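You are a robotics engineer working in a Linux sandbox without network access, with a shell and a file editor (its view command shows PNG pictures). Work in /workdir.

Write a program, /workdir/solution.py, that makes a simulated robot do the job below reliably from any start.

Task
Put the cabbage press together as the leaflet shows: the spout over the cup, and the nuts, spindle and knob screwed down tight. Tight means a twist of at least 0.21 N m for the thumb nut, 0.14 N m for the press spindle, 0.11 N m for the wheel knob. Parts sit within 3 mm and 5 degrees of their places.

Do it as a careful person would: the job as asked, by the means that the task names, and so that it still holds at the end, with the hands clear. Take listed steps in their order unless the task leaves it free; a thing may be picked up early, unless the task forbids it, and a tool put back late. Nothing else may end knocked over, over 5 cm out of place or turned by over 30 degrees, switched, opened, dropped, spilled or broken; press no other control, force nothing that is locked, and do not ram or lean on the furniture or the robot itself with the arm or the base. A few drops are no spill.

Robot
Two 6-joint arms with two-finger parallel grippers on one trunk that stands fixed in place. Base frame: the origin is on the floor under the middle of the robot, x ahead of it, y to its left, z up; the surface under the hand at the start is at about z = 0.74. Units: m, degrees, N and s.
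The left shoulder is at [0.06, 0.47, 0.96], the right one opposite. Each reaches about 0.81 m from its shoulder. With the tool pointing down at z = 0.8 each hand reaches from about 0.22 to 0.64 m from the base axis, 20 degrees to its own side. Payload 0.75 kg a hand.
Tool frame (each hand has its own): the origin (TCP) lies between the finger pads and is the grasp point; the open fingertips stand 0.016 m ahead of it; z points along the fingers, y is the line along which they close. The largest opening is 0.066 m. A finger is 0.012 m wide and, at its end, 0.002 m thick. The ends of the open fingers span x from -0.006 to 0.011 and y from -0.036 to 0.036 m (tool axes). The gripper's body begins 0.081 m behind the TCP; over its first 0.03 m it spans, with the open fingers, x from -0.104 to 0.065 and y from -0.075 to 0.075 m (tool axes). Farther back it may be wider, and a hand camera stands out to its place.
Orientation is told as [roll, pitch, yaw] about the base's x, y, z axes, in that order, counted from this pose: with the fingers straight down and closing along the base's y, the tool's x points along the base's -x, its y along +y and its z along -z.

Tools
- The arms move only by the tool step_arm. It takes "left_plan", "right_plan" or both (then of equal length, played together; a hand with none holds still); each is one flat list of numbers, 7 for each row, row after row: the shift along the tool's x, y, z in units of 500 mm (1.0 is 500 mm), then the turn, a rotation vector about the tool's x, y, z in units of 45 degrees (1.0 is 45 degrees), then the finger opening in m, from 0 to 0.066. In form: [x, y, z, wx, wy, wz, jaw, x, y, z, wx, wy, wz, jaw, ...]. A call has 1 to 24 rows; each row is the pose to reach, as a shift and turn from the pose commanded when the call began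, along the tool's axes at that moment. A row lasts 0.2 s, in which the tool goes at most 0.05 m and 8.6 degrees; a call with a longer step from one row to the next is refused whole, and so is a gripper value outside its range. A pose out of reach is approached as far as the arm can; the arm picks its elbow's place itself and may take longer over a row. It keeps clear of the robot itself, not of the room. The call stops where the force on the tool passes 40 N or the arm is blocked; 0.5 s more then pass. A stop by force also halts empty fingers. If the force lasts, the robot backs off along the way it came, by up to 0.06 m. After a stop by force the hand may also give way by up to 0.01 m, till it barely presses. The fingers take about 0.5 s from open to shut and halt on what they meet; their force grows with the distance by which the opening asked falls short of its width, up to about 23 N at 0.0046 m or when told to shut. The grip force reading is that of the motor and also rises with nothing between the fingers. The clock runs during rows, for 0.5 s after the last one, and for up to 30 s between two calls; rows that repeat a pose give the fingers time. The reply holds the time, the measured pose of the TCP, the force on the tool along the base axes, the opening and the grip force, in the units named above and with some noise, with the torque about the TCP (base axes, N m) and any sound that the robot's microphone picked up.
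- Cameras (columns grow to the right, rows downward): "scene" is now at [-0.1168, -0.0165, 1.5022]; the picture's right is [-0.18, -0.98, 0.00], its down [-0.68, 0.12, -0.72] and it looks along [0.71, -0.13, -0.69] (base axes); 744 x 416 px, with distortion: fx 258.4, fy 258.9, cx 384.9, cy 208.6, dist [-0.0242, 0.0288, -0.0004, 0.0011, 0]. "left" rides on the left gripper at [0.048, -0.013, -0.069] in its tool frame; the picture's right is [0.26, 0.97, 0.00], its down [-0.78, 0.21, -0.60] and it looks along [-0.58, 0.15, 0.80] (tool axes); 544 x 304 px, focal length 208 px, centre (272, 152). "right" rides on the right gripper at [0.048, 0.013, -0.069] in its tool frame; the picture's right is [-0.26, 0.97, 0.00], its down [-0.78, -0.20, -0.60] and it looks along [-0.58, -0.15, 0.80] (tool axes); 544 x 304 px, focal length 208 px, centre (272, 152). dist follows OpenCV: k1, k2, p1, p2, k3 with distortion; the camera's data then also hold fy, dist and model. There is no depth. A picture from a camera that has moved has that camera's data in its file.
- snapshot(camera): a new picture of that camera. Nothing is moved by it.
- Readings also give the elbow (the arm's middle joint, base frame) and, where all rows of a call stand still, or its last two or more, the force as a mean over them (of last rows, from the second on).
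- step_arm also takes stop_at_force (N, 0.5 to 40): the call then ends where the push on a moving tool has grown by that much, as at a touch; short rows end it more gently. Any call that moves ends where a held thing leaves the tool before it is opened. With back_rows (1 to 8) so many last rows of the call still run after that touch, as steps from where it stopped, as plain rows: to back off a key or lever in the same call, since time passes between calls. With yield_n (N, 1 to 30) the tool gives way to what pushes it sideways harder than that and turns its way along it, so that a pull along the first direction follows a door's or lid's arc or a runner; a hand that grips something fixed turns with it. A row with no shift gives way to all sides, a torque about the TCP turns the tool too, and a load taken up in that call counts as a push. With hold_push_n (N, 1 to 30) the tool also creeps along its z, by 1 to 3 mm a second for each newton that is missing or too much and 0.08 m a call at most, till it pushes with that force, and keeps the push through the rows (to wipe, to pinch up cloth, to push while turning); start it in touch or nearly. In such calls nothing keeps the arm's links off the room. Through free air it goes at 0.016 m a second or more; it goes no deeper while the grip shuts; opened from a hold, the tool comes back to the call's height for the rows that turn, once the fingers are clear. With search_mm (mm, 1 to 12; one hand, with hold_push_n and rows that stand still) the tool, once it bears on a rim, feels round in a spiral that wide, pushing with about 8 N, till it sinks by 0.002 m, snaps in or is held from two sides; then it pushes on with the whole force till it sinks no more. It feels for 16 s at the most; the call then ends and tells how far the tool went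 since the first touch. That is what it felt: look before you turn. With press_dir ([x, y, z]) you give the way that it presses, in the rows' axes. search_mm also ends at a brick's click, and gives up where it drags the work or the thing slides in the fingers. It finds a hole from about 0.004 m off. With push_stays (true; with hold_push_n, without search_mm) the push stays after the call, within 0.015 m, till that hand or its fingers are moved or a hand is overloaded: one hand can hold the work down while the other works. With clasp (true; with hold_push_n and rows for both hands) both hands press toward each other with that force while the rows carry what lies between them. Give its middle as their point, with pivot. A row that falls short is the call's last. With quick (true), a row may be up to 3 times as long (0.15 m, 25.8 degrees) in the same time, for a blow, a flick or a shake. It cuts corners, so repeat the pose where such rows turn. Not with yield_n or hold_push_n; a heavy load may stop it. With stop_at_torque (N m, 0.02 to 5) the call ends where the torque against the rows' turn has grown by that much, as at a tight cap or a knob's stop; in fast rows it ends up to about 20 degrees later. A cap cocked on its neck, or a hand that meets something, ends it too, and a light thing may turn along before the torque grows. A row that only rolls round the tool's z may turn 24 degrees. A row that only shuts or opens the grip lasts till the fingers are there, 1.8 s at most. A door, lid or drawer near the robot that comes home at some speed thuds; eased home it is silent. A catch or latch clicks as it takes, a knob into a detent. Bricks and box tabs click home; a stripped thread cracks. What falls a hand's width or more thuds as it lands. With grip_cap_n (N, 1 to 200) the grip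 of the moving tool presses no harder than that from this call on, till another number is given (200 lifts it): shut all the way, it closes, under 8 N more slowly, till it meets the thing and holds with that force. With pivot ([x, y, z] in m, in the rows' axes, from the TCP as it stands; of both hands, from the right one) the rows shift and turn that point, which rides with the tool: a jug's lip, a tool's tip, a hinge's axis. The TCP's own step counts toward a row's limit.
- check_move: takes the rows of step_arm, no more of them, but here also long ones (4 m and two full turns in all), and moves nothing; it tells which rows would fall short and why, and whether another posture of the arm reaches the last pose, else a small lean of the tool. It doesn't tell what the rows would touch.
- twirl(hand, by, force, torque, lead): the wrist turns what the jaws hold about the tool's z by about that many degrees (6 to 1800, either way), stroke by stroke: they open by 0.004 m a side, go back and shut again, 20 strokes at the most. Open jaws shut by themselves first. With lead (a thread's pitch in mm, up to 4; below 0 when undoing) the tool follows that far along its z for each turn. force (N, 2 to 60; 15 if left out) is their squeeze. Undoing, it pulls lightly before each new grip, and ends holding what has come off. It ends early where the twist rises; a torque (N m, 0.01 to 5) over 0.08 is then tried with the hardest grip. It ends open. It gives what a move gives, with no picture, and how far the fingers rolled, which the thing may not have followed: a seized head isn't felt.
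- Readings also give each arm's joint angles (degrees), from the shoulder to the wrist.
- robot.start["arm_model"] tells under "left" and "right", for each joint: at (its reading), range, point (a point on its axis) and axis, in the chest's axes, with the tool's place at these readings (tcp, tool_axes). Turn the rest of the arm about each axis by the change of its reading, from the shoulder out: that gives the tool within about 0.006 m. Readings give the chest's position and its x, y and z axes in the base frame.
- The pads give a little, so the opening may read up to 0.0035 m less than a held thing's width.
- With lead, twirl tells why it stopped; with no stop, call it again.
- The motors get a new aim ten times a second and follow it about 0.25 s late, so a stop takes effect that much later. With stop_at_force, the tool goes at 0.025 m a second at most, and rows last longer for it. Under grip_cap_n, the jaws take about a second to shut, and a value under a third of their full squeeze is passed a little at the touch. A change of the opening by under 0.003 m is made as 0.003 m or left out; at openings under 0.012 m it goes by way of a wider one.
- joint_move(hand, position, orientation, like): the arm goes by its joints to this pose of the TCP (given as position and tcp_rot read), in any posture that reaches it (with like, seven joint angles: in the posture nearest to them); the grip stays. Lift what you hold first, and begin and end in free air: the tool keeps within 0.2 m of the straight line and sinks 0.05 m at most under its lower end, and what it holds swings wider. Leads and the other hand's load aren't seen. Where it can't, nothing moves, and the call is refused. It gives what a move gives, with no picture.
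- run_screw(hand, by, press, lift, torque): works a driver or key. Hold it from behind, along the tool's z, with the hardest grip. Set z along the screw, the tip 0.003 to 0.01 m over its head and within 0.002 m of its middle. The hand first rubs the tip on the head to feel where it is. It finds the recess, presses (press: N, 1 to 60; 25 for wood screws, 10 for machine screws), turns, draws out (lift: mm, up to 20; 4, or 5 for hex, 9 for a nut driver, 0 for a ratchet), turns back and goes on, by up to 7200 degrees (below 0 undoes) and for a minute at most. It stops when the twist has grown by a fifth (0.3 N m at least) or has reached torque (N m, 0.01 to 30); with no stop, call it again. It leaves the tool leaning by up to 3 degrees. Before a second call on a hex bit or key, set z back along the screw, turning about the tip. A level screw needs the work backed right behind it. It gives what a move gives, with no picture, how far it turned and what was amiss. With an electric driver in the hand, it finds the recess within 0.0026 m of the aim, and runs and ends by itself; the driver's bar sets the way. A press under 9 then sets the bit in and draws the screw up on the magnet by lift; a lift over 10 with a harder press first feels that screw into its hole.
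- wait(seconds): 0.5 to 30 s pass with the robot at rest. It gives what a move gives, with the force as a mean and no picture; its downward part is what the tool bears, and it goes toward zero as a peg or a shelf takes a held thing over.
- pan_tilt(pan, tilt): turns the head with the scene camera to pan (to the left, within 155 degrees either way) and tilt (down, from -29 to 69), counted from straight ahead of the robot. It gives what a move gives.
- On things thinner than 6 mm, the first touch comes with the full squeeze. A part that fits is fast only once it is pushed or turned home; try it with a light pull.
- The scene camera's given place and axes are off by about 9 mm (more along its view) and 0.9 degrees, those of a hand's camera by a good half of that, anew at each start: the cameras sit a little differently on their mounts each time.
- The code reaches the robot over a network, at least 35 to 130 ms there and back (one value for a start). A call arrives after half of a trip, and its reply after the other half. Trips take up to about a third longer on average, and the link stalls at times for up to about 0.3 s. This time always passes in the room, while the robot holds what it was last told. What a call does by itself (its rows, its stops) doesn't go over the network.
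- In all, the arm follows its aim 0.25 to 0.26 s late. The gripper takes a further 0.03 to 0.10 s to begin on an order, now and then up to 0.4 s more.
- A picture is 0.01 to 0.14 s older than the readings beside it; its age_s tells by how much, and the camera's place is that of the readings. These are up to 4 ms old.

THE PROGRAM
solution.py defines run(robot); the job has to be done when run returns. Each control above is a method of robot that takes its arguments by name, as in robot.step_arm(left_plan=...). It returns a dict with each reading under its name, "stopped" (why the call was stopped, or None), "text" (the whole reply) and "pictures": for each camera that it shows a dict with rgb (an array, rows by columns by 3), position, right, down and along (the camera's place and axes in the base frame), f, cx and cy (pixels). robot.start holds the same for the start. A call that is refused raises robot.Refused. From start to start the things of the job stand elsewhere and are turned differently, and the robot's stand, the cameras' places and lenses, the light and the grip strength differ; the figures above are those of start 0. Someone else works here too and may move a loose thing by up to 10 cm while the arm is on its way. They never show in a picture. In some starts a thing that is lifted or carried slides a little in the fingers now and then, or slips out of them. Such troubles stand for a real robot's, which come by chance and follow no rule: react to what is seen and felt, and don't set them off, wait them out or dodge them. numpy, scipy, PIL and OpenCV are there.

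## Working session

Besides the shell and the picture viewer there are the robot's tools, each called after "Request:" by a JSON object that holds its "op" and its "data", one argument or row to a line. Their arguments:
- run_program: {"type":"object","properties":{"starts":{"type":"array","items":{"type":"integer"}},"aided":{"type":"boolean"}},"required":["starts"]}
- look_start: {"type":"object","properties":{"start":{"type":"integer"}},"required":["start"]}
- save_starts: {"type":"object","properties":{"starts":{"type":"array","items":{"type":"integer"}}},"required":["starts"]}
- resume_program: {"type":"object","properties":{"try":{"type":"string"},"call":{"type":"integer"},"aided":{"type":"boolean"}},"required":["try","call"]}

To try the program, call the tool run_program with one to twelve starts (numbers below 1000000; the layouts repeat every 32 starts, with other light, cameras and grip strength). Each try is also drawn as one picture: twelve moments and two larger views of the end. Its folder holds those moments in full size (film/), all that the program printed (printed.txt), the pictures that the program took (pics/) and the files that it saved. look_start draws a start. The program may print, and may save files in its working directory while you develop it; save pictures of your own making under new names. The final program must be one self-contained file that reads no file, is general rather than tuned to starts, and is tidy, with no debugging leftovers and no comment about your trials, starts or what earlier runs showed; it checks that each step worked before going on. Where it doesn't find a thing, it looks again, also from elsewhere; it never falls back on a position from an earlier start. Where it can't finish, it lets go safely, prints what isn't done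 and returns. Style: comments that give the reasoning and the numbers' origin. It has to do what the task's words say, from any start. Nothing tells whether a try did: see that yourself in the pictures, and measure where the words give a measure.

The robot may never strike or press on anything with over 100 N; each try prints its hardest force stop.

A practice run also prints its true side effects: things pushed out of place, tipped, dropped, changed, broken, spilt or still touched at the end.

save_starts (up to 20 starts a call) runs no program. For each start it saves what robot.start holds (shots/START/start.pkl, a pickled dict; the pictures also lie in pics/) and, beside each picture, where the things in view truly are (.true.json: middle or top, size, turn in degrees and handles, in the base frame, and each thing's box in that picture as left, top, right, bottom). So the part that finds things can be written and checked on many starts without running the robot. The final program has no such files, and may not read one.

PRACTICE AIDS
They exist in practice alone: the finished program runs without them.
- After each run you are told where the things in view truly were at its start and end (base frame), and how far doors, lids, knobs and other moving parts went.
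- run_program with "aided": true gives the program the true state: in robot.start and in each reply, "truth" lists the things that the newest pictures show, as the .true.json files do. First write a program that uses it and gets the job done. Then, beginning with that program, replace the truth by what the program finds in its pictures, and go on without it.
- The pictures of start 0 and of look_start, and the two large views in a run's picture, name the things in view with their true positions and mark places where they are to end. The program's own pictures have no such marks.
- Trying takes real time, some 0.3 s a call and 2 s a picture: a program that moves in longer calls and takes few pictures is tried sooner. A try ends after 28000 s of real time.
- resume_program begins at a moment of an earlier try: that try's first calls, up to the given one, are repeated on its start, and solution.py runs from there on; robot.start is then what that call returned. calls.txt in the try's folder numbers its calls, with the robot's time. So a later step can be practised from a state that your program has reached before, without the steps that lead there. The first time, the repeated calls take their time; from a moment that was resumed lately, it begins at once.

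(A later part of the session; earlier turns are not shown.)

```bash
cd /workdir; cat src/d_shapes.py src/e_world.py
```

```text
from b_chain import *
from c_pictures import *

# ----------------------------------------------------------------------------
# Shapes, in mm, as measured in close-up pictures. A part's origin is the middle of its
# foot, with z up as it sits in the press.
# ----------------------------------------------------------------------------

ROD_Y, RING_X = 85, -78                  # from the pedestal's axis, with x away from the robot
ALONG_X = about(1, np.pi / 2)
SHAPES = dict(
    base=[Block('green', (-111.5, 59.3), (-104.4, 104.4), (3, 12.4)),
          Round('green', 45.3, 12.4, 45.6, top=40),
          Round('steel', 27.3, 12.4, 17.9, 'ti', bore=24.1, at=(RING_X, 0)),
          *[Round('steel', 3.6, 12.4, 152, 's', at=(0, y)) for y in (-ROD_Y, ROD_Y)],
          *[Round('steel', 3.3, 152, 167, 'ts', at=(0, y)) for y in (-ROD_Y, ROD_Y)]],
    cup=[Round('white', 22.5, 1, 26, 'tis', bore=20.1, top=23.7), Round('white', 20.1, 0, 3, '')],
    pan=[Round('steel', 60, 3, 30, 'tis', bore=57.4), Round('steel', 57.4, 0, 8, ''),
         Round('steel', 42.4, 8, 13.3, 't'), Round('steel', 4, 60, 79, 'ts', at=(0, 0, 8), axes=ALONG_X)],
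    basket=[Round('wood', 48.3, 1, 62, 'tijs', bore=43.6)],
    plunger=[Round('wood', 42.1, 1, 8.7), Round('steel', 10.3, 8.7, 65, 'ts')],
    sleeve=[Round('steel', 9.9, 0, 121, 'tbis', bore=4.6)],
    beam=[Block('green', (-103, 103), (-15.9, 15.9), (0.5, 16)),
          *[Round('hole', r, 15.9, 16.05, 't', at=(x, 0)) for x, r in ((-ROD_Y, 3.9), (0, 6.3), (ROD_Y, 3.9))]],
    nut=[Round('brass', 14.6, 4.9, 15, 'tbsi', bore=4.5), Round('brass', 9, 0, 4.9, '')],
    spindle=[Round('steel', 6, 0, 33, 'bs'), Round('brass', 14, 33, 50), Round('steel', 4, 50, 82, 'ts')],
    wheel=[Round('red', 45.8, 2.6, 10.1, 'tbijs', bore=37.8), Round('red', 11.9, 0, 14, 'ti', bore=4.2),
           *[Round('red', 3.2, 12, 38, 's', at=(0, 0, 6.5), axes=about(2, a * DEG) @ ALONG_X) for a in (0, 120, 240)]],
    knob=[Round('black', 12.6, 0.5, 17.9), Round('black', 12.6, 17.9, 23, 'ts', top=7.9)],
    board=[Block('wood', (-84.7, 84.7), (-29.6, 29.6), (0, 11.3)), Round('wood', 14, 11.3, 36, 'ti', bore=7.1, at=(55, 0))],
    leaflet=[Wedge('paper', (0, 193, -210, 210, 0), (96, 97, -210, 210, 265))])


BY_WALL = ('pan', 'basket', 'wheel')       # too wide for the fingers, so held by the wall or rim


def kind_of(name):
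    return name.split()[0]


def finger(side):
    """One finger of the shut gripper: its tapered end, whose edges show well, and its root."""
    def level(x0, x1, inner, outer, z):
        return (x0, x1, *sorted((side * inner, side * outer)), z)
    return [Wedge('finger', level(-15.4, 16.6, 3.8, 19.9, -25), level(-1.35, 8.95, 0, 0.1, 15.5)),
            Wedge('finger', level(-27, 35, 6, 25, -58), level(-16, 19, 3.8, 21, -25), edges=False),
            Wedge('finger', level(-22, 28, 6, 26, -81), level(-27, 35, 6, 25, -58), edges=False)]


FINGERS = {side: finger(side) for side in (1, -1)}
RAIL = Block('black', (-25, 25), (-75, 75), (-102, -81), '')
MOTOR = Block('black', (-28, 28), (-32, 32), (-165, -102), '')
CAMERA = Block('black', (25, 65), (-28, 28), (-98, -66), '')
BRACKET = Block('black', (-104, -25), (-24, 24), (-150, -81), '')
WRIST, LOWER_ARM, UPPER = Round('black', 38, -30, 60, ''), Round('black', 38, -300, 0, ''), Round('black', 45, 0, 300, '')
PLATFORM = Block('black', (-300, 175), (-700, 700), (500, 835), '')      # what the arms stand on


def finger_balls():
    """Balls that fill the +y finger, with its pad; a row is x, y, z and radius."""
    zs = (-75, -58, -40, -25, -14, -5, 2, 7, 11, 14.5)
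    low, high = np.interp(zs, (-58, -25, 0, 16), (-27, -16, -7, -6)), np.interp(zs, (-58, -25, 16), (35, 19, 9.5))
    inner, outer = np.interp(zs, (-58, -25, -5), (6, 3.8, 0)), np.interp(zs, (-58, -25, 16), (26, 20.5, 2))
    return np.array([(x, (a + b) / 2, z, (b - a) / 2) for z, x0, x1, a, b in zip(zs, low, high, inner, outer)
                     for x in np.linspace(x0 + (b - a) / 2, x1 - (b - a) / 2, 4)]) * MM


def block_balls(block, radius):
    grid = [np.linspace(a + 0.7 * radius, b - 0.7 * radius, max(round((b - a) / (1.5 * radius)), 1))
            for a, b in zip(block.low, block.high)]
    return np.array([(x, y, z, radius) for x in grid[0] for y in grid[1] for z in grid[2]])


def skin_balls(kind, pitch=11 * MM):
    """Balls that cover a part's surface."""
    grid = np.stack(np.meshgrid(*[np.arange(-20, 26) * pitch] * 3), -1).reshape(-1, 3)
    off = np.min([solid.distance(carry(inverse(solid.frame), grid)) for solid in SHAPES[kind]], 0)
    near = np.abs(off) < 0.5 * pitch
    return np.c_[grid[near], np.maximum(1 * MM - off[near], 0)]


FINGER_BALLS = finger_balls()
BODY_BALLS = np.vstack([block_balls(RAIL, 17 * MM), block_balls(MOTOR, 24 * MM),
                        block_balls(CAMERA, 16 * MM), block_balls(BRACKET, 19 * MM)])
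SKIN = {kind: skin_balls(kind) for kind in SHAPES}
# The middle and radius of a ball round each part.
MIDDLE = {kind: (balls[:, :3].min(0) + balls[:, :3].max(0)) / 2 for kind, balls in SKIN.items()}
BOUND = {kind: np.linalg.norm(balls[:, :3] - MIDDLE[kind], axis=1).max() + 8 * MM for kind, balls in SKIN.items()}
from d_shapes import *

# ----------------------------------------------------------------------------
# What is known: one Kalman filter over the arms' errors, the cameras' mounts and the parts.
# ----------------------------------------------------------------------------

# The tool lies some mm and some degrees off its reading; nearly all of that is a fixed
# offset of each joint. The rest, the slop, changes over about a hand's breadth of travel.
SLOP, SLOP_TRAVEL = doubt(0.6, 0.2), 0.15
MODEL_ERROR = doubt(0.15, 0.25)          # no picture places a part better than its shape is known


class World:
    """A tree of frames. Each has a pose in its parent's frame and six rows of the covariance."""

    def __init__(self, start):
        self.poses, self.parents, self.rows, self.cov = {}, {}, {}, np.zeros((0, 0))
        self.joints, self.offsets, self.slop, self.opening = {}, {}, {}, {}
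        self.random = np.random.default_rng(0)
        for hand in HANDS:
            tool = read_pose(start, hand)
            self.joints[hand], self.offsets[hand], self.slop[hand] = joints_for(hand, tool)[0], np.zeros(6), np.zeros(6)
            back = np.linalg.inv(jacobian(hand, np.array([0, 20, 70, 0, 90, 0]) * DEG))
            self.reserve(hand + ' offsets', back @ doubt(4, 3) @ back.T + np.eye(6) * (0.4 * DEG) ** 2)
            self.reserve(hand, SLOP)
            self.add(hand + ' camera', inverse(tool) @ Picture(start['pictures'][hand]).told, doubt(4.5, 0.5), hand)
        self.update(start)

    def reserve(self, name, cov):
        if name not in self.rows:
            self.rows[name] = slice(len(self.cov), len(self.cov) + 6)
            self.cov = np.pad(self.cov, (0, 6))
        rows = self.rows[name]
        self.cov[rows], self.cov[:, rows] = 0, 0
        self.cov[rows, rows] = cov

    def add(self, name, T, cov, parent=None):
        self.reserve(name, cov)
        self.poses[name], self.parents[name] = T, parent

    def update(self, reading):
        """Follow the arms' readings."""
        for hand in HANDS:
            tool, rows = read_pose(reading, hand), self.rows[hand]
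            step = step_between(tool_at(hand, self.joints[hand]), tool)
            kept = np.exp(-(size(step[:3]) + 0.1 * size(step[3:])) / SLOP_TRAVEL)
            self.slop[hand] *= kept
            self.cov[rows] *= kept
            self.cov[:, rows] *= kept
            self.cov[rows, rows] += (1 - kept ** 2) * SLOP
            self.joints[hand], self.opening[hand] = joints_for(hand, tool)[0], reading[hand + '_gripper_width']

    def posture(self, hand):
        return self.joints[hand] + self.offsets[hand]

    def at(self, name):
        """The best guess of a frame's true pose."""
        if name in HANDS:
            return nudged(tool_at(name, self.posture(name)), self.slop[name])
        return np.eye(4) if name is None else self.at(self.parents[name]) @ self.poses[name]

    def leverage(self, name):
        """How a frame is nudged by each of the filter's unknowns."""
        J = np.zeros((6, len(self.cov)))
        if name in HANDS:
            J[:, self.rows[name + ' offsets']], J[:, self.rows[name]] = jacobian(name, self.posture(name)), np.eye(6)
        elif name is not None:
            above = self.at(self.parents[name])
            J = passed_on(above, self.at(name)) @ self.leverage(self.parents[name])
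            J[:, self.rows[name]] += both(above[:3, :3])
        return J

    def relative(self, name, other):
        """The same, as seen from another frame."""
        return self.leverage(name) - passed_on(self.at(other), self.at(name)) @ self.leverage(other)

    def spread(self, name, other=None):
        J = self.relative(name, other)
        return J @ self.cov @ J.T

    def attach(self, name, parent):
        """From now on the part rides with that parent."""
        change = np.eye(len(self.cov))
        change[self.rows[name]] = both(self.at(parent)[:3, :3].T) @ self.relative(name, parent)
        self.cov = change @ self.cov @ change.T
        self.poses[name], self.parents[name] = inverse(self.at(parent)) @ self.at(name), parent

    def loosen(self, name, cov, step=np.zeros(6)):
        """The part has moved by about that step; both are in the base frame's axes."""
        inner = both(self.at(self.parents[name])[:3, :3].T)
        self.cov[self.rows[name], self.rows[name]] += inner @ cov @ inner.T
        self.poses[name] = nudged(self.poses[name], inner @ step)

    def absorb(self, J, weight, pull):
        """Take in a measurement of J @ unknowns, given by its weight matrix and weighted value."""
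        gain = self.cov @ J.T @ np.linalg.inv(np.eye(len(J)) + weight @ J @ self.cov @ J.T)
        change = gain @ pull
        self.cov -= gain @ weight @ J @ self.cov
        self.cov = (self.cov + self.cov.T) / 2
        for hand in HANDS:
            self.offsets[hand] += change[self.rows[hand + ' offsets']]
            self.slop[hand] += change[self.rows[hand]]
        for name, T in self.poses.items():
            self.poses[name] = nudged(T, change[self.rows[name]])

    def assume(self, name, other, T, ways, deviations):
        """Contact tells that the part lies at pose T, seen from other, along the given nudges."""
        ways, weight = np.atleast_2d(ways), np.diag(np.asarray(deviations, float) ** -2)
        self.absorb(ways @ self.relative(name, other), weight, weight @ ways @ step_between(self.at(name), T))

    def play(self, name, shift, tilt):
        """The covariance of a held part's slide in the fingers; the deviations are in the tool's axes."""
        pads = self.at(self.parents[name]) @ pose(0.008 * EZ)
        M = passed_on(pads, self.at(name)) @ both(pads[:3, :3])
        return M @ doubt(np.array(shift), np.array(tilt)) @ M.T

    def leeway(self, name):
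        """How far a part may have got unnoticed."""
        if self.parents[name] in HANDS:
            return self.play(name, (3, 0.5, 3), (6 if kind_of(name) in BY_WALL else 0.5, 5, 3 if kind_of(name) in BY_WALL else 0.5))
        return doubt(np.array([5, 5, 0.3]), np.array([0.2, 0.2, 4]))

    def parts(self):
        return [name for name in self.poses if kind_of(name) in SHAPES]

    def held(self, hand):
        return next((name for name in self.parts() if self.parents[name] == hand), None)

    def solids(self, name, T=None):
        """(solid, pose) pairs of a part, or of a hand's fingers."""
        T = self.at(name) if T is None else T
        if name in HANDS:
            return [(solid, T @ pose(side * EY * self.opening[name] / 2)) for side in FINGERS for solid in FINGERS[side]]
        return [(solid, T @ solid.frame) for solid in SHAPES[kind_of(name)]]

    def scenery(self, eye, name):
        """All else that may hide a thing or lie behind it."""
        pairs = [pair for other in [*self.parts(), *HANDS] if other != name for pair in self.solids(other)]
        for hand in HANDS:
            if self.parents[eye] != hand:
                upper, _, rolled, bent, tool = links(hand, self.posture(hand))
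                pairs += [(UPPER, upper @ pose(axes=about(1, np.arctan2(*UPPER_ARM[::2])))), (LOWER_ARM, rolled),
                          (WRIST, bent), *[(block, tool) for block in (RAIL, MOTOR, CAMERA, BRACKET)]]
        return pairs + [(PLATFORM, np.eye(4))]
```

```bash
cd /workdir; cat src/f_sight.py src/g_room.py src/g2_plans.py
```

```text
from e_world import *

# ----------------------------------------------------------------------------
# Fitting a known part to a picture.
# ----------------------------------------------------------------------------


class Fit:
    """A part's shape fitted to one picture, starting from where the filter expects it."""

    def __init__(self, world, eye, picture, name, extra=np.zeros((6, 6))):
        self.world, self.eye, self.picture, self.name = world, eye, picture, name
        self.camera, self.expected = world.at(eye), world.at(name)
        self.prior = world.spread(name, eye) + MODEL_ERROR + extra
        self.others = world.scenery(eye, name)
        self.step, self.quality, self.count = np.zeros(6), 0.0, 0

    def edges(self, spacing):
        T = nudged(self.expected, self.step)
        edges = Edges(self.picture, self.camera, self.world.solids(self.name, T), self.others, spacing)
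        return edges, edges.motion(self.camera, T[:3, 3])

    def run(self):
        prior = self.prior
        for _ in range(3):
            edges, motion = self.edges(6)
            if len(edges) < 10:
                return self
            across = np.einsum('ei,eij->ej', edges.normal, motion)
            blur = np.sqrt(np.mean(np.einsum('ei,ij,ej->e', across, prior, across)))
            if blur < 1.6:
                break
            self.step += sweep(edges, motion, prior, self.world.random)
            prior = prior * min(0.1, (3 / blur) ** 2)
        for spreads in ((2.5, 2.0), (1.5, 1.2, 1.0)):
            edges, motion = self.edges(3)
            if len(edges) < 15:
                return self
            across, built = np.einsum('ei,eij->ej', edges.normal, motion), self.step.copy()
            base = edges.at
            for spread in spreads:
                edges.at = base + motion @ (self.step - built)
                off, sure = edges.measure(spread)
                weight = sure / (1 + (off / (0.6 * spread)) ** 2) ** 2
                self.weight = across.T @ (across * weight[:, None]) / 0.8 ** 2
                self.pull = across.T @ (weight * off) / 0.8 ** 2 + self.weight @ self.step
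                self.step = self.prior @ np.linalg.solve(np.eye(6) + self.weight @ self.prior, self.pull)
        self.shown = edges, off, weight
        self.quality, self.count = float((sure * np.exp(-off ** 2 / 2)).sum() / edges.clear.sum()), len(edges)
        self.surprise = float(self.step @ np.linalg.solve(self.prior, self.step))
        return self

    def absorb(self):
        damp = np.linalg.inv(np.eye(6) + self.weight @ MODEL_ERROR)
        self.world.absorb(self.world.relative(self.name, self.eye), damp @ self.weight, damp @ self.pull)
from f_sight import *

# ----------------------------------------------------------------------------
# Room to move: the arms and what they carry are clouds of balls, the rest are solids.
# ----------------------------------------------------------------------------


def moved(T, balls):
    """Balls carried by one pose or by many."""
    centres = balls[:, :3] @ np.swapaxes(T[..., :3, :3], -1, -2) + T[..., None, :3, 3]
    return np.concatenate([centres, np.broadcast_to(balls[:, 3:], centres.shape[:-1] + (1,))], -1)


def finger_cloud(opening):
    one = FINGER_BALLS + [0, opening / 2, 0, 0]
    return np.vstack([one, one * [1, -1, 1, 1]])


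def arm_cloud(hand, q, opening, load=None):
    """The balls of an arm in one posture or many; load is more balls, in the tool's frame."""
    _, _, rolled, bent, tool = links(hand, q)
    forearm = np.array([(0, 0, -z, 0.045) for z in np.arange(0, 0.31, 0.05)])
    in_tool = [finger_cloud(opening), BODY_BALLS] + ([] if load is None else [load])
    return np.concatenate([moved(tool, np.vstack(in_tool)), moved(rolled, forearm),
                           moved(bent, np.array([(0, 0, 0.04, 0.042)]))], -2)


class Room:
    """The things that one arm has to keep clear of. poses overrides where parts are; None leaves one out."""

    FAR = 0.04                           # gaps wider than this are all the same

    def __init__(self, world, hand=None, poses=None, other=None, floor=True):
        poses = {**{name: world.at(name) for name in world.parts() if world.parents[name] not in HANDS}, **(poses or {})}
        self.parts = [(name, T) for name, T in poses.items() if T is not None]
        self.hand, self.other, self.floor = hand, other, floor

    def gaps(self, balls):
        """The free space round each cloud of balls (... x balls x 4)."""
        flat = balls.reshape(-1, 4)
        points, gap = flat[:, :3], np.full(len(flat), self.FAR)
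        if self.floor:
            gap = np.minimum(gap, np.minimum(points[:, 2] - TABLE, PLATFORM.distance(points)) - flat[:, 3])
        for name, T in self.parts:
            kind = kind_of(name)
            near = np.flatnonzero(np.linalg.norm(points - carry(T, MIDDLE[kind]), axis=1) < BOUND[kind] + flat[:, 3] + self.FAR)
            if len(near):
                local = carry(inverse(T), points[near])
                off = np.min([solid.distance(carry(inverse(solid.frame), local)) for solid in SHAPES[kind]], 0)
                gap[near] = np.minimum(gap[near], off - flat[near, 3])
        if self.other is not None:
            apart = cKDTree(self.other[:, :3]).query(points, 6, distance_upper_bound=0.14)
            radii = np.r_[self.other[:, 3], 0][apart[1]]
            gap = np.minimum(gap, (apart[0] - radii).min(1) - flat[:, 3])
        return gap.reshape(balls.shape[:-1]).min(-1)

    def around(self, T, opening, load=None):
        """The least free space round the arm at some tool poses."""
        return float(np.min(self.gaps(arm_cloud(self.hand, joints_for(self.hand, T)[0], opening, load))))
from g_room import *

# ----------------------------------------------------------------------------
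# Choosing grips, and places to look from.
# ----------------------------------------------------------------------------

WIDE = 0.066
BACK_OFF = 0.04                          # the hand waits this far before a grip, and leaves as far after it
# How a part is gripped: width between the pads, distance of that spot from the part's axis, its
# heights with the best one first, and how far before the TCP it lies. The tips reach to 16.
HOLDS = dict(cup=(47, 0, (18,), 8), pan=(2.6, 58.7, (23.5,), 6), basket=(4.7, 46, (50,), 2),
             plunger=(20.6, 0, (54,), 5), sleeve=(19.8, 0, (104, 113, 90), 4), beam=(31.8, 0, (9,), 10),
             nut=(29, 0, (10,), 9), knob=(25.2, 0, (11,), 8), wheel=(8, 41.8, (7,), 11.5),
             spindle=(28, 0, (41.5,), 9))


class Grips:
    """All ways to grip one kind of part, as tool poses in the part's frame."""

    def __init__(self, kind):
        width, radius, heights, ahead = HOLDS[kind]
        headings = np.arange(0, 360, 180 if kind == 'beam' else 15)
        shifts = (0, -15, 15, -30, 30) if kind == 'beam' else (0,)
        tilts = np.arange(-100, 101, 10) if radius == 0 else np.arange(-50, 51, 10)
        heading, self.tilt, level, shift = (a.ravel() for a in np.meshgrid(headings * DEG, tilts * DEG, range(len(heights)), shifts))
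        axes = aimed(heading, self.tilt)
        sides = (1, -1) if radius else (0,)
        self.spot = np.vstack([(side * radius * axes[..., 1] + np.outer(np.take(heights, level), EZ) + np.outer(shift, EX)) * MM
                               for side in sides])
        axes, self.tilt = np.vstack([axes] * len(sides)), np.tile(self.tilt, len(sides))
        self.poses, self.width = pose(self.spot - ahead * MM * axes[..., 2], axes), width * MM
        # A spot beside the part's middle, or a tilt at a wall, lets the part swing in the fingers.
        self.cost = np.tile(0.2 * level + (shift / 25) ** 2, len(sides)) + (radius > 0) * (self.tilt / (30 * DEG)) ** 2
        self.opening = min(self.width + 14 * MM, WIDE)


GRIPS = {kind: Grips(kind) for kind in HOLDS}


def backed_off(T, distance=BACK_OFF):
    """The tool drawn back from a grip, half along the fingers and half upward."""
    return shifted(T, distance * unit(EZ - T[..., :3, 2]))


def strain(hand, *poses):
    """How awkward the worst of these poses is; infinite where one is out of reach."""
    worst = 0
    for T in poses:
        q, spare = joints_for(hand, T)
        tilt = np.arccos(np.clip(-T[..., 2, 2], -1, 1))
        cost = ((tilt / (50 * DEG)) ** 2 + np.exp(-np.maximum(spare, 0) / 0.012) + 0.3 * (q[..., 3] / (60 * DEG)) ** 2
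                + 0.15 * (q[..., 5] / np.pi) ** 2 + 0.5 * np.exp((JOINT_LOW[4] - q[..., 4]) / (10 * DEG)))
        worst = np.maximum(worst, np.where(spare > 4 * MM, cost, np.inf))
    return worst


class Stop:
    """One end of a move: where a part is taken up or set down, and how far straight up it goes from there."""

    def __init__(self, world, name, poses, rise, upright=False, elsewhere=None):
        self.name, self.poses, self.rise, self.upright = name, np.reshape(poses, (-1, 4, 4)), rise, upright
        self.world, self.elsewhere, self.known = world, elsewhere or {}, {}

    def strains(self, hand, grips):
        """For each of the part's poses and each grip."""
        T = self.poses[:, None] @ grips
        cost = strain(hand, T, backed_off(T), shifted(T, self.rise * EZ))
        return np.where(T[..., 2, 2] < -0.9999, cost, np.inf) if self.upright else cost

    def crowding(self, hand, k, grip):
        """How tight it is for the hand there; infinite where it would touch something."""
        T = self.poses[k] @ grip
        key = hand, np.round(T, 4).tobytes()
            grips = GRIPS[kind_of(self.name)]
            way = np.array([T, backed_off(T, 0.3 * BACK_OFF), backed_off(T)])
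            own = Room(self.world, hand, {**dict.fromkeys(self.world.parts()), self.name: self.poses[k]})
            gap = own.around(way, grips.opening)
            if gap > 0:
                room = Room(self.world, hand, {**self.elsewhere, self.name: None}, floor=False)
                gap = min(room.around(way, grips.opening), room.around(shifted(T, np.outer((0.5, 1), self.rise * EZ)), grips.width))
            self.known[key] = 2 * np.exp(-gap / (4 * MM)) if gap > 0.5 * MM else np.inf


Move = namedtuple('Move', 'cost hand grip goal')


def best_move(source, target, hands=HANDS, grips=None):
    """The best hand and grip to bring a part from one stop to the other, or None."""
    table = GRIPS[kind_of(source.name)]
    poses, extra = (table.poses, table.cost) if grips is None else (np.array(grips), np.zeros(len(grips)))
    options = []
    for hand in hands:
        first = source.strains(hand, poses)[0] + extra
        usable = np.flatnonzero(np.isfinite(first))
        total = first[usable] + target.strains(hand, poses[usable])
        options += [(total[k, j], hand, usable[j], k) for k, j in np.argwhere(np.isfinite(total))]
    best = None
    for cost, hand, j, k in sorted(options):
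        if best and cost > best.cost - 0.15:
            break
        cost += source.crowding(hand, 0, poses[j])
        cost += target.crowding(hand, k, poses[j]) if np.isfinite(cost) else 0
        if cost < (best.cost if best else np.inf):
            best = Move(cost, hand, poses[j], target.poses[k])
    return best


def viewpoints(world, hand, point, far, slant, heading=None):
    """Tool poses that show a point from about that far and that slant off the vertical, best first."""
    turns = np.meshgrid(heading_to(hand, point) + np.arange(-80, 81, 20) * DEG, np.arange(-40, 61, 10) * DEG,
                        np.array([0, -50, 50, -100, 100, -150, 150]) * DEG, far * np.array([0.85, 1, 1.2, 1.5, 1.9]))
    around, tilt, roll, distance = (a.ravel() for a in turns)
    axes, camera = aimed(around, tilt, roll), world.poses[hand + ' camera']
    sight = axes @ camera[:3, :3] @ unit(np.array([0, -0.38, 1]))        # above the fingers in the picture
    T = pose(point - distance[:, None] * sight - axes @ camera[:3, 3], axes)
    q = joints_for(hand, T)[0]
    cost = (0.5 * strain(hand, T) + ((np.arccos(-sight[:, 2]) - slant) / (20 * DEG)) ** 2 + 6 * np.log(distance / far) ** 2
            + 0.2 * np.abs(q - world.posture(hand)).max(1))
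    if heading is not None:
        cost += (wrap(np.arctan2(sight[:, 1], sight[:, 0]) - heading) / (35 * DEG)) ** 2
    return T[np.argsort(cost)[:np.isfinite(cost).sum()]]
```

```bash
cd /workdir; cat src/h_arms.py src/i_eyes.py src/j_skills.py
```

```text
from g2_plans import *

# ----------------------------------------------------------------------------
# Moving the arms. Poses are true poses; the joint offsets are taken out on the way to the robot.
# ----------------------------------------------------------------------------

# Friction and weight hold each joint this far behind its command, as its angle grows and as it falls.
LAG_RISING = np.array([0.2, 0.25, 0.35, 0.2, 0.15, 0.3]) * DEG
LAG_FALLING = np.array([0.2, 1.0, 0.4, 0.2, 0.15, 0.3]) * DEG
PARK = {hand: pose((0.29, side * 0.40, 1.06), FINGERS_DOWN) for hand, side in zip(HANDS, (1, -1))}


class Trouble(Exception):
    """A step did not work out."""


def lifted(hand, T, height, inward):
    """The joints for the pose raised to a height and drawn toward the shoulder, farther if reach asks for it."""
    way = unit((SHOULDER[hand] - T[:3, 3]) * [1, 1, 0])
    trials = shifted(T, max(height - T[2, 3], 0) * EZ + np.outer(inward + np.arange(0, 0.1, 0.005), way))
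    q, spare = joints_for(hand, trials)
    return np.clip(q[np.argmax(spare > 4 * MM)], JOINT_LOW, JOINT_HIGH)


def paced(hand, corners):
    """Postures for the rows along a joint path: rounded at its corners and slow at both ends."""
    fine = np.vstack([np.linspace(a, b, 60, endpoint=False) for a, b in zip(corners, corners[1:])] + [corners[-1:]])
    T = tool_at(hand, fine)
    shift = np.linalg.norm(np.diff(T[:, :3, 3], axis=0), axis=1)
    swing = np.arccos(np.clip((np.einsum('nij,nij->n', T[1:, :3, :3], T[:-1, :3, :3]) - 1) / 2, -1, 1))
    gone = np.r_[0, np.cumsum(shift)]
    stride = np.minimum(0.044, 0.014 + 0.4 * np.minimum(gone, gone[-1] - gone))[1:]
    clock = np.r_[0, np.cumsum(np.maximum(shift / stride, swing / (7.8 * DEG)) + 1e-9)]
    ticks = np.linspace(0, clock[-1], int(np.ceil(clock[-1])) + 1)
    q = np.stack([np.interp(ticks, clock, joint) for joint in fine.T], -1)
    q[1:-1] = (q[:-2] + 2 * q[1:-1] + q[2:]) / 4
    return q


class Arms:
    def __init__(self, robot, world):
        self.robot, self.world, self.reading = robot, world, robot.start
        self.aim = {hand: read_pose(robot.start, hand) for hand in HANDS}      # as last commanded
        self.jaw = dict.fromkeys(HANDS, WIDE)

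    def call(self, control, **arguments):
        self.reading = getattr(self.robot, control)(**arguments)
        self.world.update(self.reading)
        note_call(self, control, arguments)  #dev
        return self.reading

    def command_for(self, hand, T):
        """The reading that the tool has when it truly lies at T."""
        q = joints_for(hand, nudged(T, -self.world.slop[hand]))[0]
        return tool_at(hand, q - self.world.offsets[hand])

    def play(self, tracks, **options):
        """Command a list of poses for one hand or both; returns why it was stopped, or None."""
        for first in range(0, len(next(iter(tracks.values()))), 24):
            plans = {}
            for hand, track in tracks.items():
                steps = [inverse(self.aim[hand]) @ T for T in track[first:first + 24]]
                rows = [[*S[:3, 3] / 0.5, *turn_of(S) / (45 * DEG), self.jaw[hand]] for S in steps]
                plans[hand + '_plan'] = np.ravel(rows).tolist()
            reading = self.call('step_arm', **plans, **options)
            stopped = reading['stopped'] or ('out of reach' if 'out of reach' in reading['text'] else None)
            for hand, track in tracks.items():
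                self.aim[hand] = read_pose(reading, hand) if stopped else track[first:first + 24][-1]
            note_aim(self)  #dev
            if stopped:
                return stopped
        return None

    def line(self, hand, goal, stride=0.04, count=1, start=None):
        """Poses on the straight way from the commanded one to a goal."""
        start = self.aim[hand] if start is None else start
        step = step_between(start, goal)
        count = int(np.ceil(max(size(step[:3]) / stride, size(step[3:]) / (7 * DEG), count)))
        return [nudged(start, step * (k + 1) / count) for k in range(count)]

    def grip(self, hand, opening, **options):
        self.jaw[hand] = float(np.clip(opening, 0, WIDE))
        self.play({hand: [self.aim[hand]]}, **options)

    def load(self, hand):
        name = self.world.held(hand)
        return None if name is None else moved(self.world.poses[name], SKIN[kind_of(name)])

    def cloud(self, hand):
        return arm_cloud(hand, self.world.posture(hand), self.world.opening[hand], self.load(hand))

    def route(self, hand, goal, other):
        """Postures on a free way to the goal: direct if there is room, else over the top."""
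        room, here = Room(self.world, hand, other=other), self.world.at(hand)
        first, last = self.world.posture(hand), joints_for(hand, goal)[0]
        opening = max(self.world.opening[hand], self.jaw[hand])
        ways = [[first, last]] + [[first, lifted(hand, here, z, inward), lifted(hand, goal, z, inward), last]
                                  for inward in (0, 0.07, 0.15) for z in (0.84, 0.89, 0.94, 0.99, 1.04, 1.09, 1.14)]
        best = -np.inf, None
        for q in sorted((paced(hand, way) for way in ways), key=len):
            fine = np.stack([q[:-1], (q[:-1] + q[1:]) / 2], 1).reshape(-1, 6)
            fine = np.vstack([fine, q[-1:]])
            gaps, places = room.gaps(arm_cloud(hand, fine, opening, self.load(hand))), tool_at(hand, fine)[:, :3, 3]
            # Under way the arm cuts corners and wants 2 cm; near the ends it has what the ends have.
            away = [np.linalg.norm(places - places[k], axis=1) for k in (0, -1)]
            wanted = np.minimum(np.minimum(gaps[0] + 0.15 * away[0], max(gaps[-1], 0) + 0.15 * away[1]) - 2 * MM, 0.02)
            best = max(best, (float((gaps - wanted).min()), q), key=lambda pair: pair[0])
            if best[0] >= 0:
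                break
        return best

    def travel(self, hand, goal):
        """Go to a pose through free air; the other arm is parked first if it is in the way."""
        other = OTHER[hand]
        spare, q = self.route(hand, goal, self.cloud(other))
        if goal is not PARK[hand] and not self.world.held(other):
            near = Room(self.world, hand, dict.fromkeys(self.world.parts()), self.cloud(other), floor=False)
            if near.around(goal, self.jaw[hand], self.load(hand)) < 0.03 or spare < min(self.route(hand, goal, None)[0], 0):
                self.travel(other, PARK[other])
                spare, q = self.route(hand, goal, self.cloud(other))
        note('travel', hand, goal[:3, 3], 'spare', round(spare / MM, 1), 'rows', len(q))  #dev
        if spare < -8 * MM:
            raise Trouble(f'no free way for the {hand} arm')
        track = []
        for T in [*tool_at(hand, q[1:-1] - self.world.offsets[hand]), self.command_for(hand, goal)]:
            track += self.line(hand, T, 0.049, start=track[-1] if track else None)
        stopped = self.play({hand: track})
        if stopped:
            raise Trouble(f'the {hand} arm was stopped: {stopped}')

    def lead(self, hand, change):
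        """How far the joints' commands must lie ahead of them for that change."""
        lead = joints_for(hand, self.aim[hand])[0] - self.world.joints[hand]
        most = np.where(np.abs(change) > 0.7 * DEG, 1.2, 2)       # a joint that hardly has to move needs more to break free
        needed = np.where(change > 0, np.clip(lead, LAG_RISING, most * LAG_RISING), np.clip(lead, -most * LAG_FALLING, -LAG_FALLING))
        return np.where(np.abs(change) > 0.08 * DEG, needed, lead)

    def glide(self, hand, goal, stride=0.012, **options):
        """Go straight to a near pose."""
        q, end = self.world.joints[hand], joints_for(hand, self.command_for(hand, goal))[0]
        lead = self.lead(hand, end - q)
        return self.play({hand: self.line(hand, tool_at(hand, end + lead), stride, start=tool_at(hand, q + lead))}, **options)

    def settle(self, hand, goal, point, across=1.3 * MM, upward=2.5 * MM, tries=4):
        """Work against the joints' friction till a point of the tool lies where the goal pose has it."""
        for attempt in range(tries + 1):
            tool, q = self.world.at(hand), self.world.joints[hand]
            miss, turned = carry(goal, point) - carry(tool, point), size(step_between(tool, goal)[3:])
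            rough = abs(miss[2]) > upward or size(miss[:2]) > 3 * MM or turned > 1.5 * DEG
            note('   settle', hand, (miss / MM).round(1), round(turned / DEG, 1))  #dev
            if attempt == tries or not rough and size(miss[:2]) < across:
                return miss
            if rough:
                stopped = self.glide(hand, goal)
            else:                        # waist and wrist pitch stick least, so they do the last millimetres
                J = (passed_on(tool, pose(carry(tool, point))) @ jacobian(hand, q))[:2] * [1, 0, 0, 0, 1, 0]
                change = J.T @ np.linalg.solve(J @ J.T + 0.03 ** 2 * np.eye(2), miss[:2])
                stopped = self.play({hand: [tool_at(hand, q + change + self.lead(hand, change))]})
            if stopped:
                raise Trouble(f'the {hand} hand was stopped: {stopped}')
from h_arms import *

# ----------------------------------------------------------------------------
# Looking.
# ----------------------------------------------------------------------------

# A fit counts from this share of matched edges on. Bare steel mirrors its surroundings and shows fewer.
GOOD_FIT = dict()


def white_balance(rgb):
    """Gains that make the table grey; it is the commonest bright colour."""
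    colours = rgb[::2, ::2].reshape(-1, 3) / 255
    light = colours.mean(1)
    bright = colours[(light > np.percentile(light, 55)) & (light < 0.96)]
    off = np.linalg.norm(tint_of(bright) - np.median(tint_of(bright), 0), axis=1)
    table = np.median(bright[off <= np.median(off)], 0)
    return table.mean() / table


class Eyes:
    def __init__(self, arms):
        self.arms, self.world, self.balance = arms, arms.world, {}

    def picture(self, camera):
        reply = self.arms.robot.snapshot(camera=camera)
        shot = reply['pictures'][camera]
        note_picture(self.world, camera, reply)  #dev
        if camera not in self.balance:
            self.balance[camera] = white_balance(shot['rgb'])
        return Picture(shot, self.balance[camera])

    def fit(self, camera, picture, name):
        """Fit one thing to a picture. True if it is there, False if not, None if it is out of sight.

        A part may have slid in the fingers or been pushed, so a poor fit is tried again with more leeway.
        """
        world, good = self.world, GOOD_FIT.get(kind_of(name), 0.36)
        fit, leeway = Fit(world, camera + ' camera', picture, name).run(), None
        if name not in HANDS and fit.quality < good + 0.15:
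            wide = Fit(world, camera + ' camera', picture, name, world.leeway(name)).run()
            if wide.quality > max(fit.quality + 0.08, good) and wide.count > 0.7 * fit.count:
                note_fit(fit, False)  #dev
                fit, leeway = wide, world.leeway(name)
        found = fit.quality > good if fit.count else None
        note_fit(fit, found)  #dev
        if found:
            if leeway is not None:
                world.loosen(name, leeway)
            fit.absorb()
        return found

    def look(self, camera, *names):
        """Take a picture and fit the named things; returns those that were found."""
        picture = self.picture(camera)
        return [name for name in names if self.fit(camera, picture, name)]

    def sees(self, hand, T, point):
        """Whether nothing but the thing at the point itself lies on the line of sight from that tool pose."""
        eye = (T @ self.world.poses[hand + ' camera'])[:3, 3]
        balls = np.c_[np.linspace(eye, point + 0.045 * unit(eye - point), 25), np.zeros(25)]
        other = arm_cloud(OTHER[hand], self.world.posture(OTHER[hand]), self.world.opening[OTHER[hand]])
        return Room(self.world, hand, other=other, floor=False).gaps(balls) > 2 * MM

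    def face(self, hand, point, far, slant, heading=None):
        """Bring a hand's camera to where it sees a point. False if there is no such place."""
        room = Room(self.world, hand, other=self.arms.cloud(OTHER[hand]))
        for T in viewpoints(self.world, hand, point, far, slant, heading)[:400]:
            if room.around(T, self.arms.jaw[hand], self.arms.load(hand)) > 0.025 and self.sees(hand, T, point):
                self.arms.travel(hand, T)
                return True
        return False
from i_eyes import *

# ----------------------------------------------------------------------------
# Taking parts up and setting them down.
# ----------------------------------------------------------------------------

ORIGIN = np.zeros(3)


class Hands:
    def __init__(self, arms, eyes):
        self.arms, self.eyes, self.world = arms, eyes, arms.world

    def take(self, name, hand, grip, rise):
        """Grip a part and lift it straight up."""
        arms, world, table = self.arms, self.world, GRIPS[kind_of(name)]
        arms.jaw[hand] = table.opening
        arms.travel(hand, backed_off(world.at(name) @ grip))
        if name not in self.eyes.look(hand, name):
            raise Trouble(f'the {name} is not where it was')
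        for distance in (0.02, 0):
            arms.settle(hand, backed_off(world.at(name) @ grip, distance), ORIGIN, across=1.5 * MM)
            self.eyes.look(hand, name)
        arms.grip(hand, 0)
        if abs(world.opening[hand] - table.width + 1.5 * MM) > 3.5 * MM:
            raise Trouble(f'the grip on the {name} is {world.opening[hand] / MM:.0f} mm wide')
        world.attach(name, hand)
        world.loosen(name, world.play(name, (0.7, 2, 0.7), (1, 1.5, 1)))
        stopped = arms.glide(hand, shifted(world.at(hand), rise * EZ))
        if stopped:
            raise Trouble(f'lifting the {name}: {stopped}')
        self.eyes.look(hand, name)

    def release(self, name, hand):
        arms, world = self.arms, self.world
        world.attach(name, None)
        arms.grip(hand, GRIPS[kind_of(name)].opening)
        world.loosen(name, doubt(1, 1))
        arms.glide(hand, backed_off(world.at(hand)))
```

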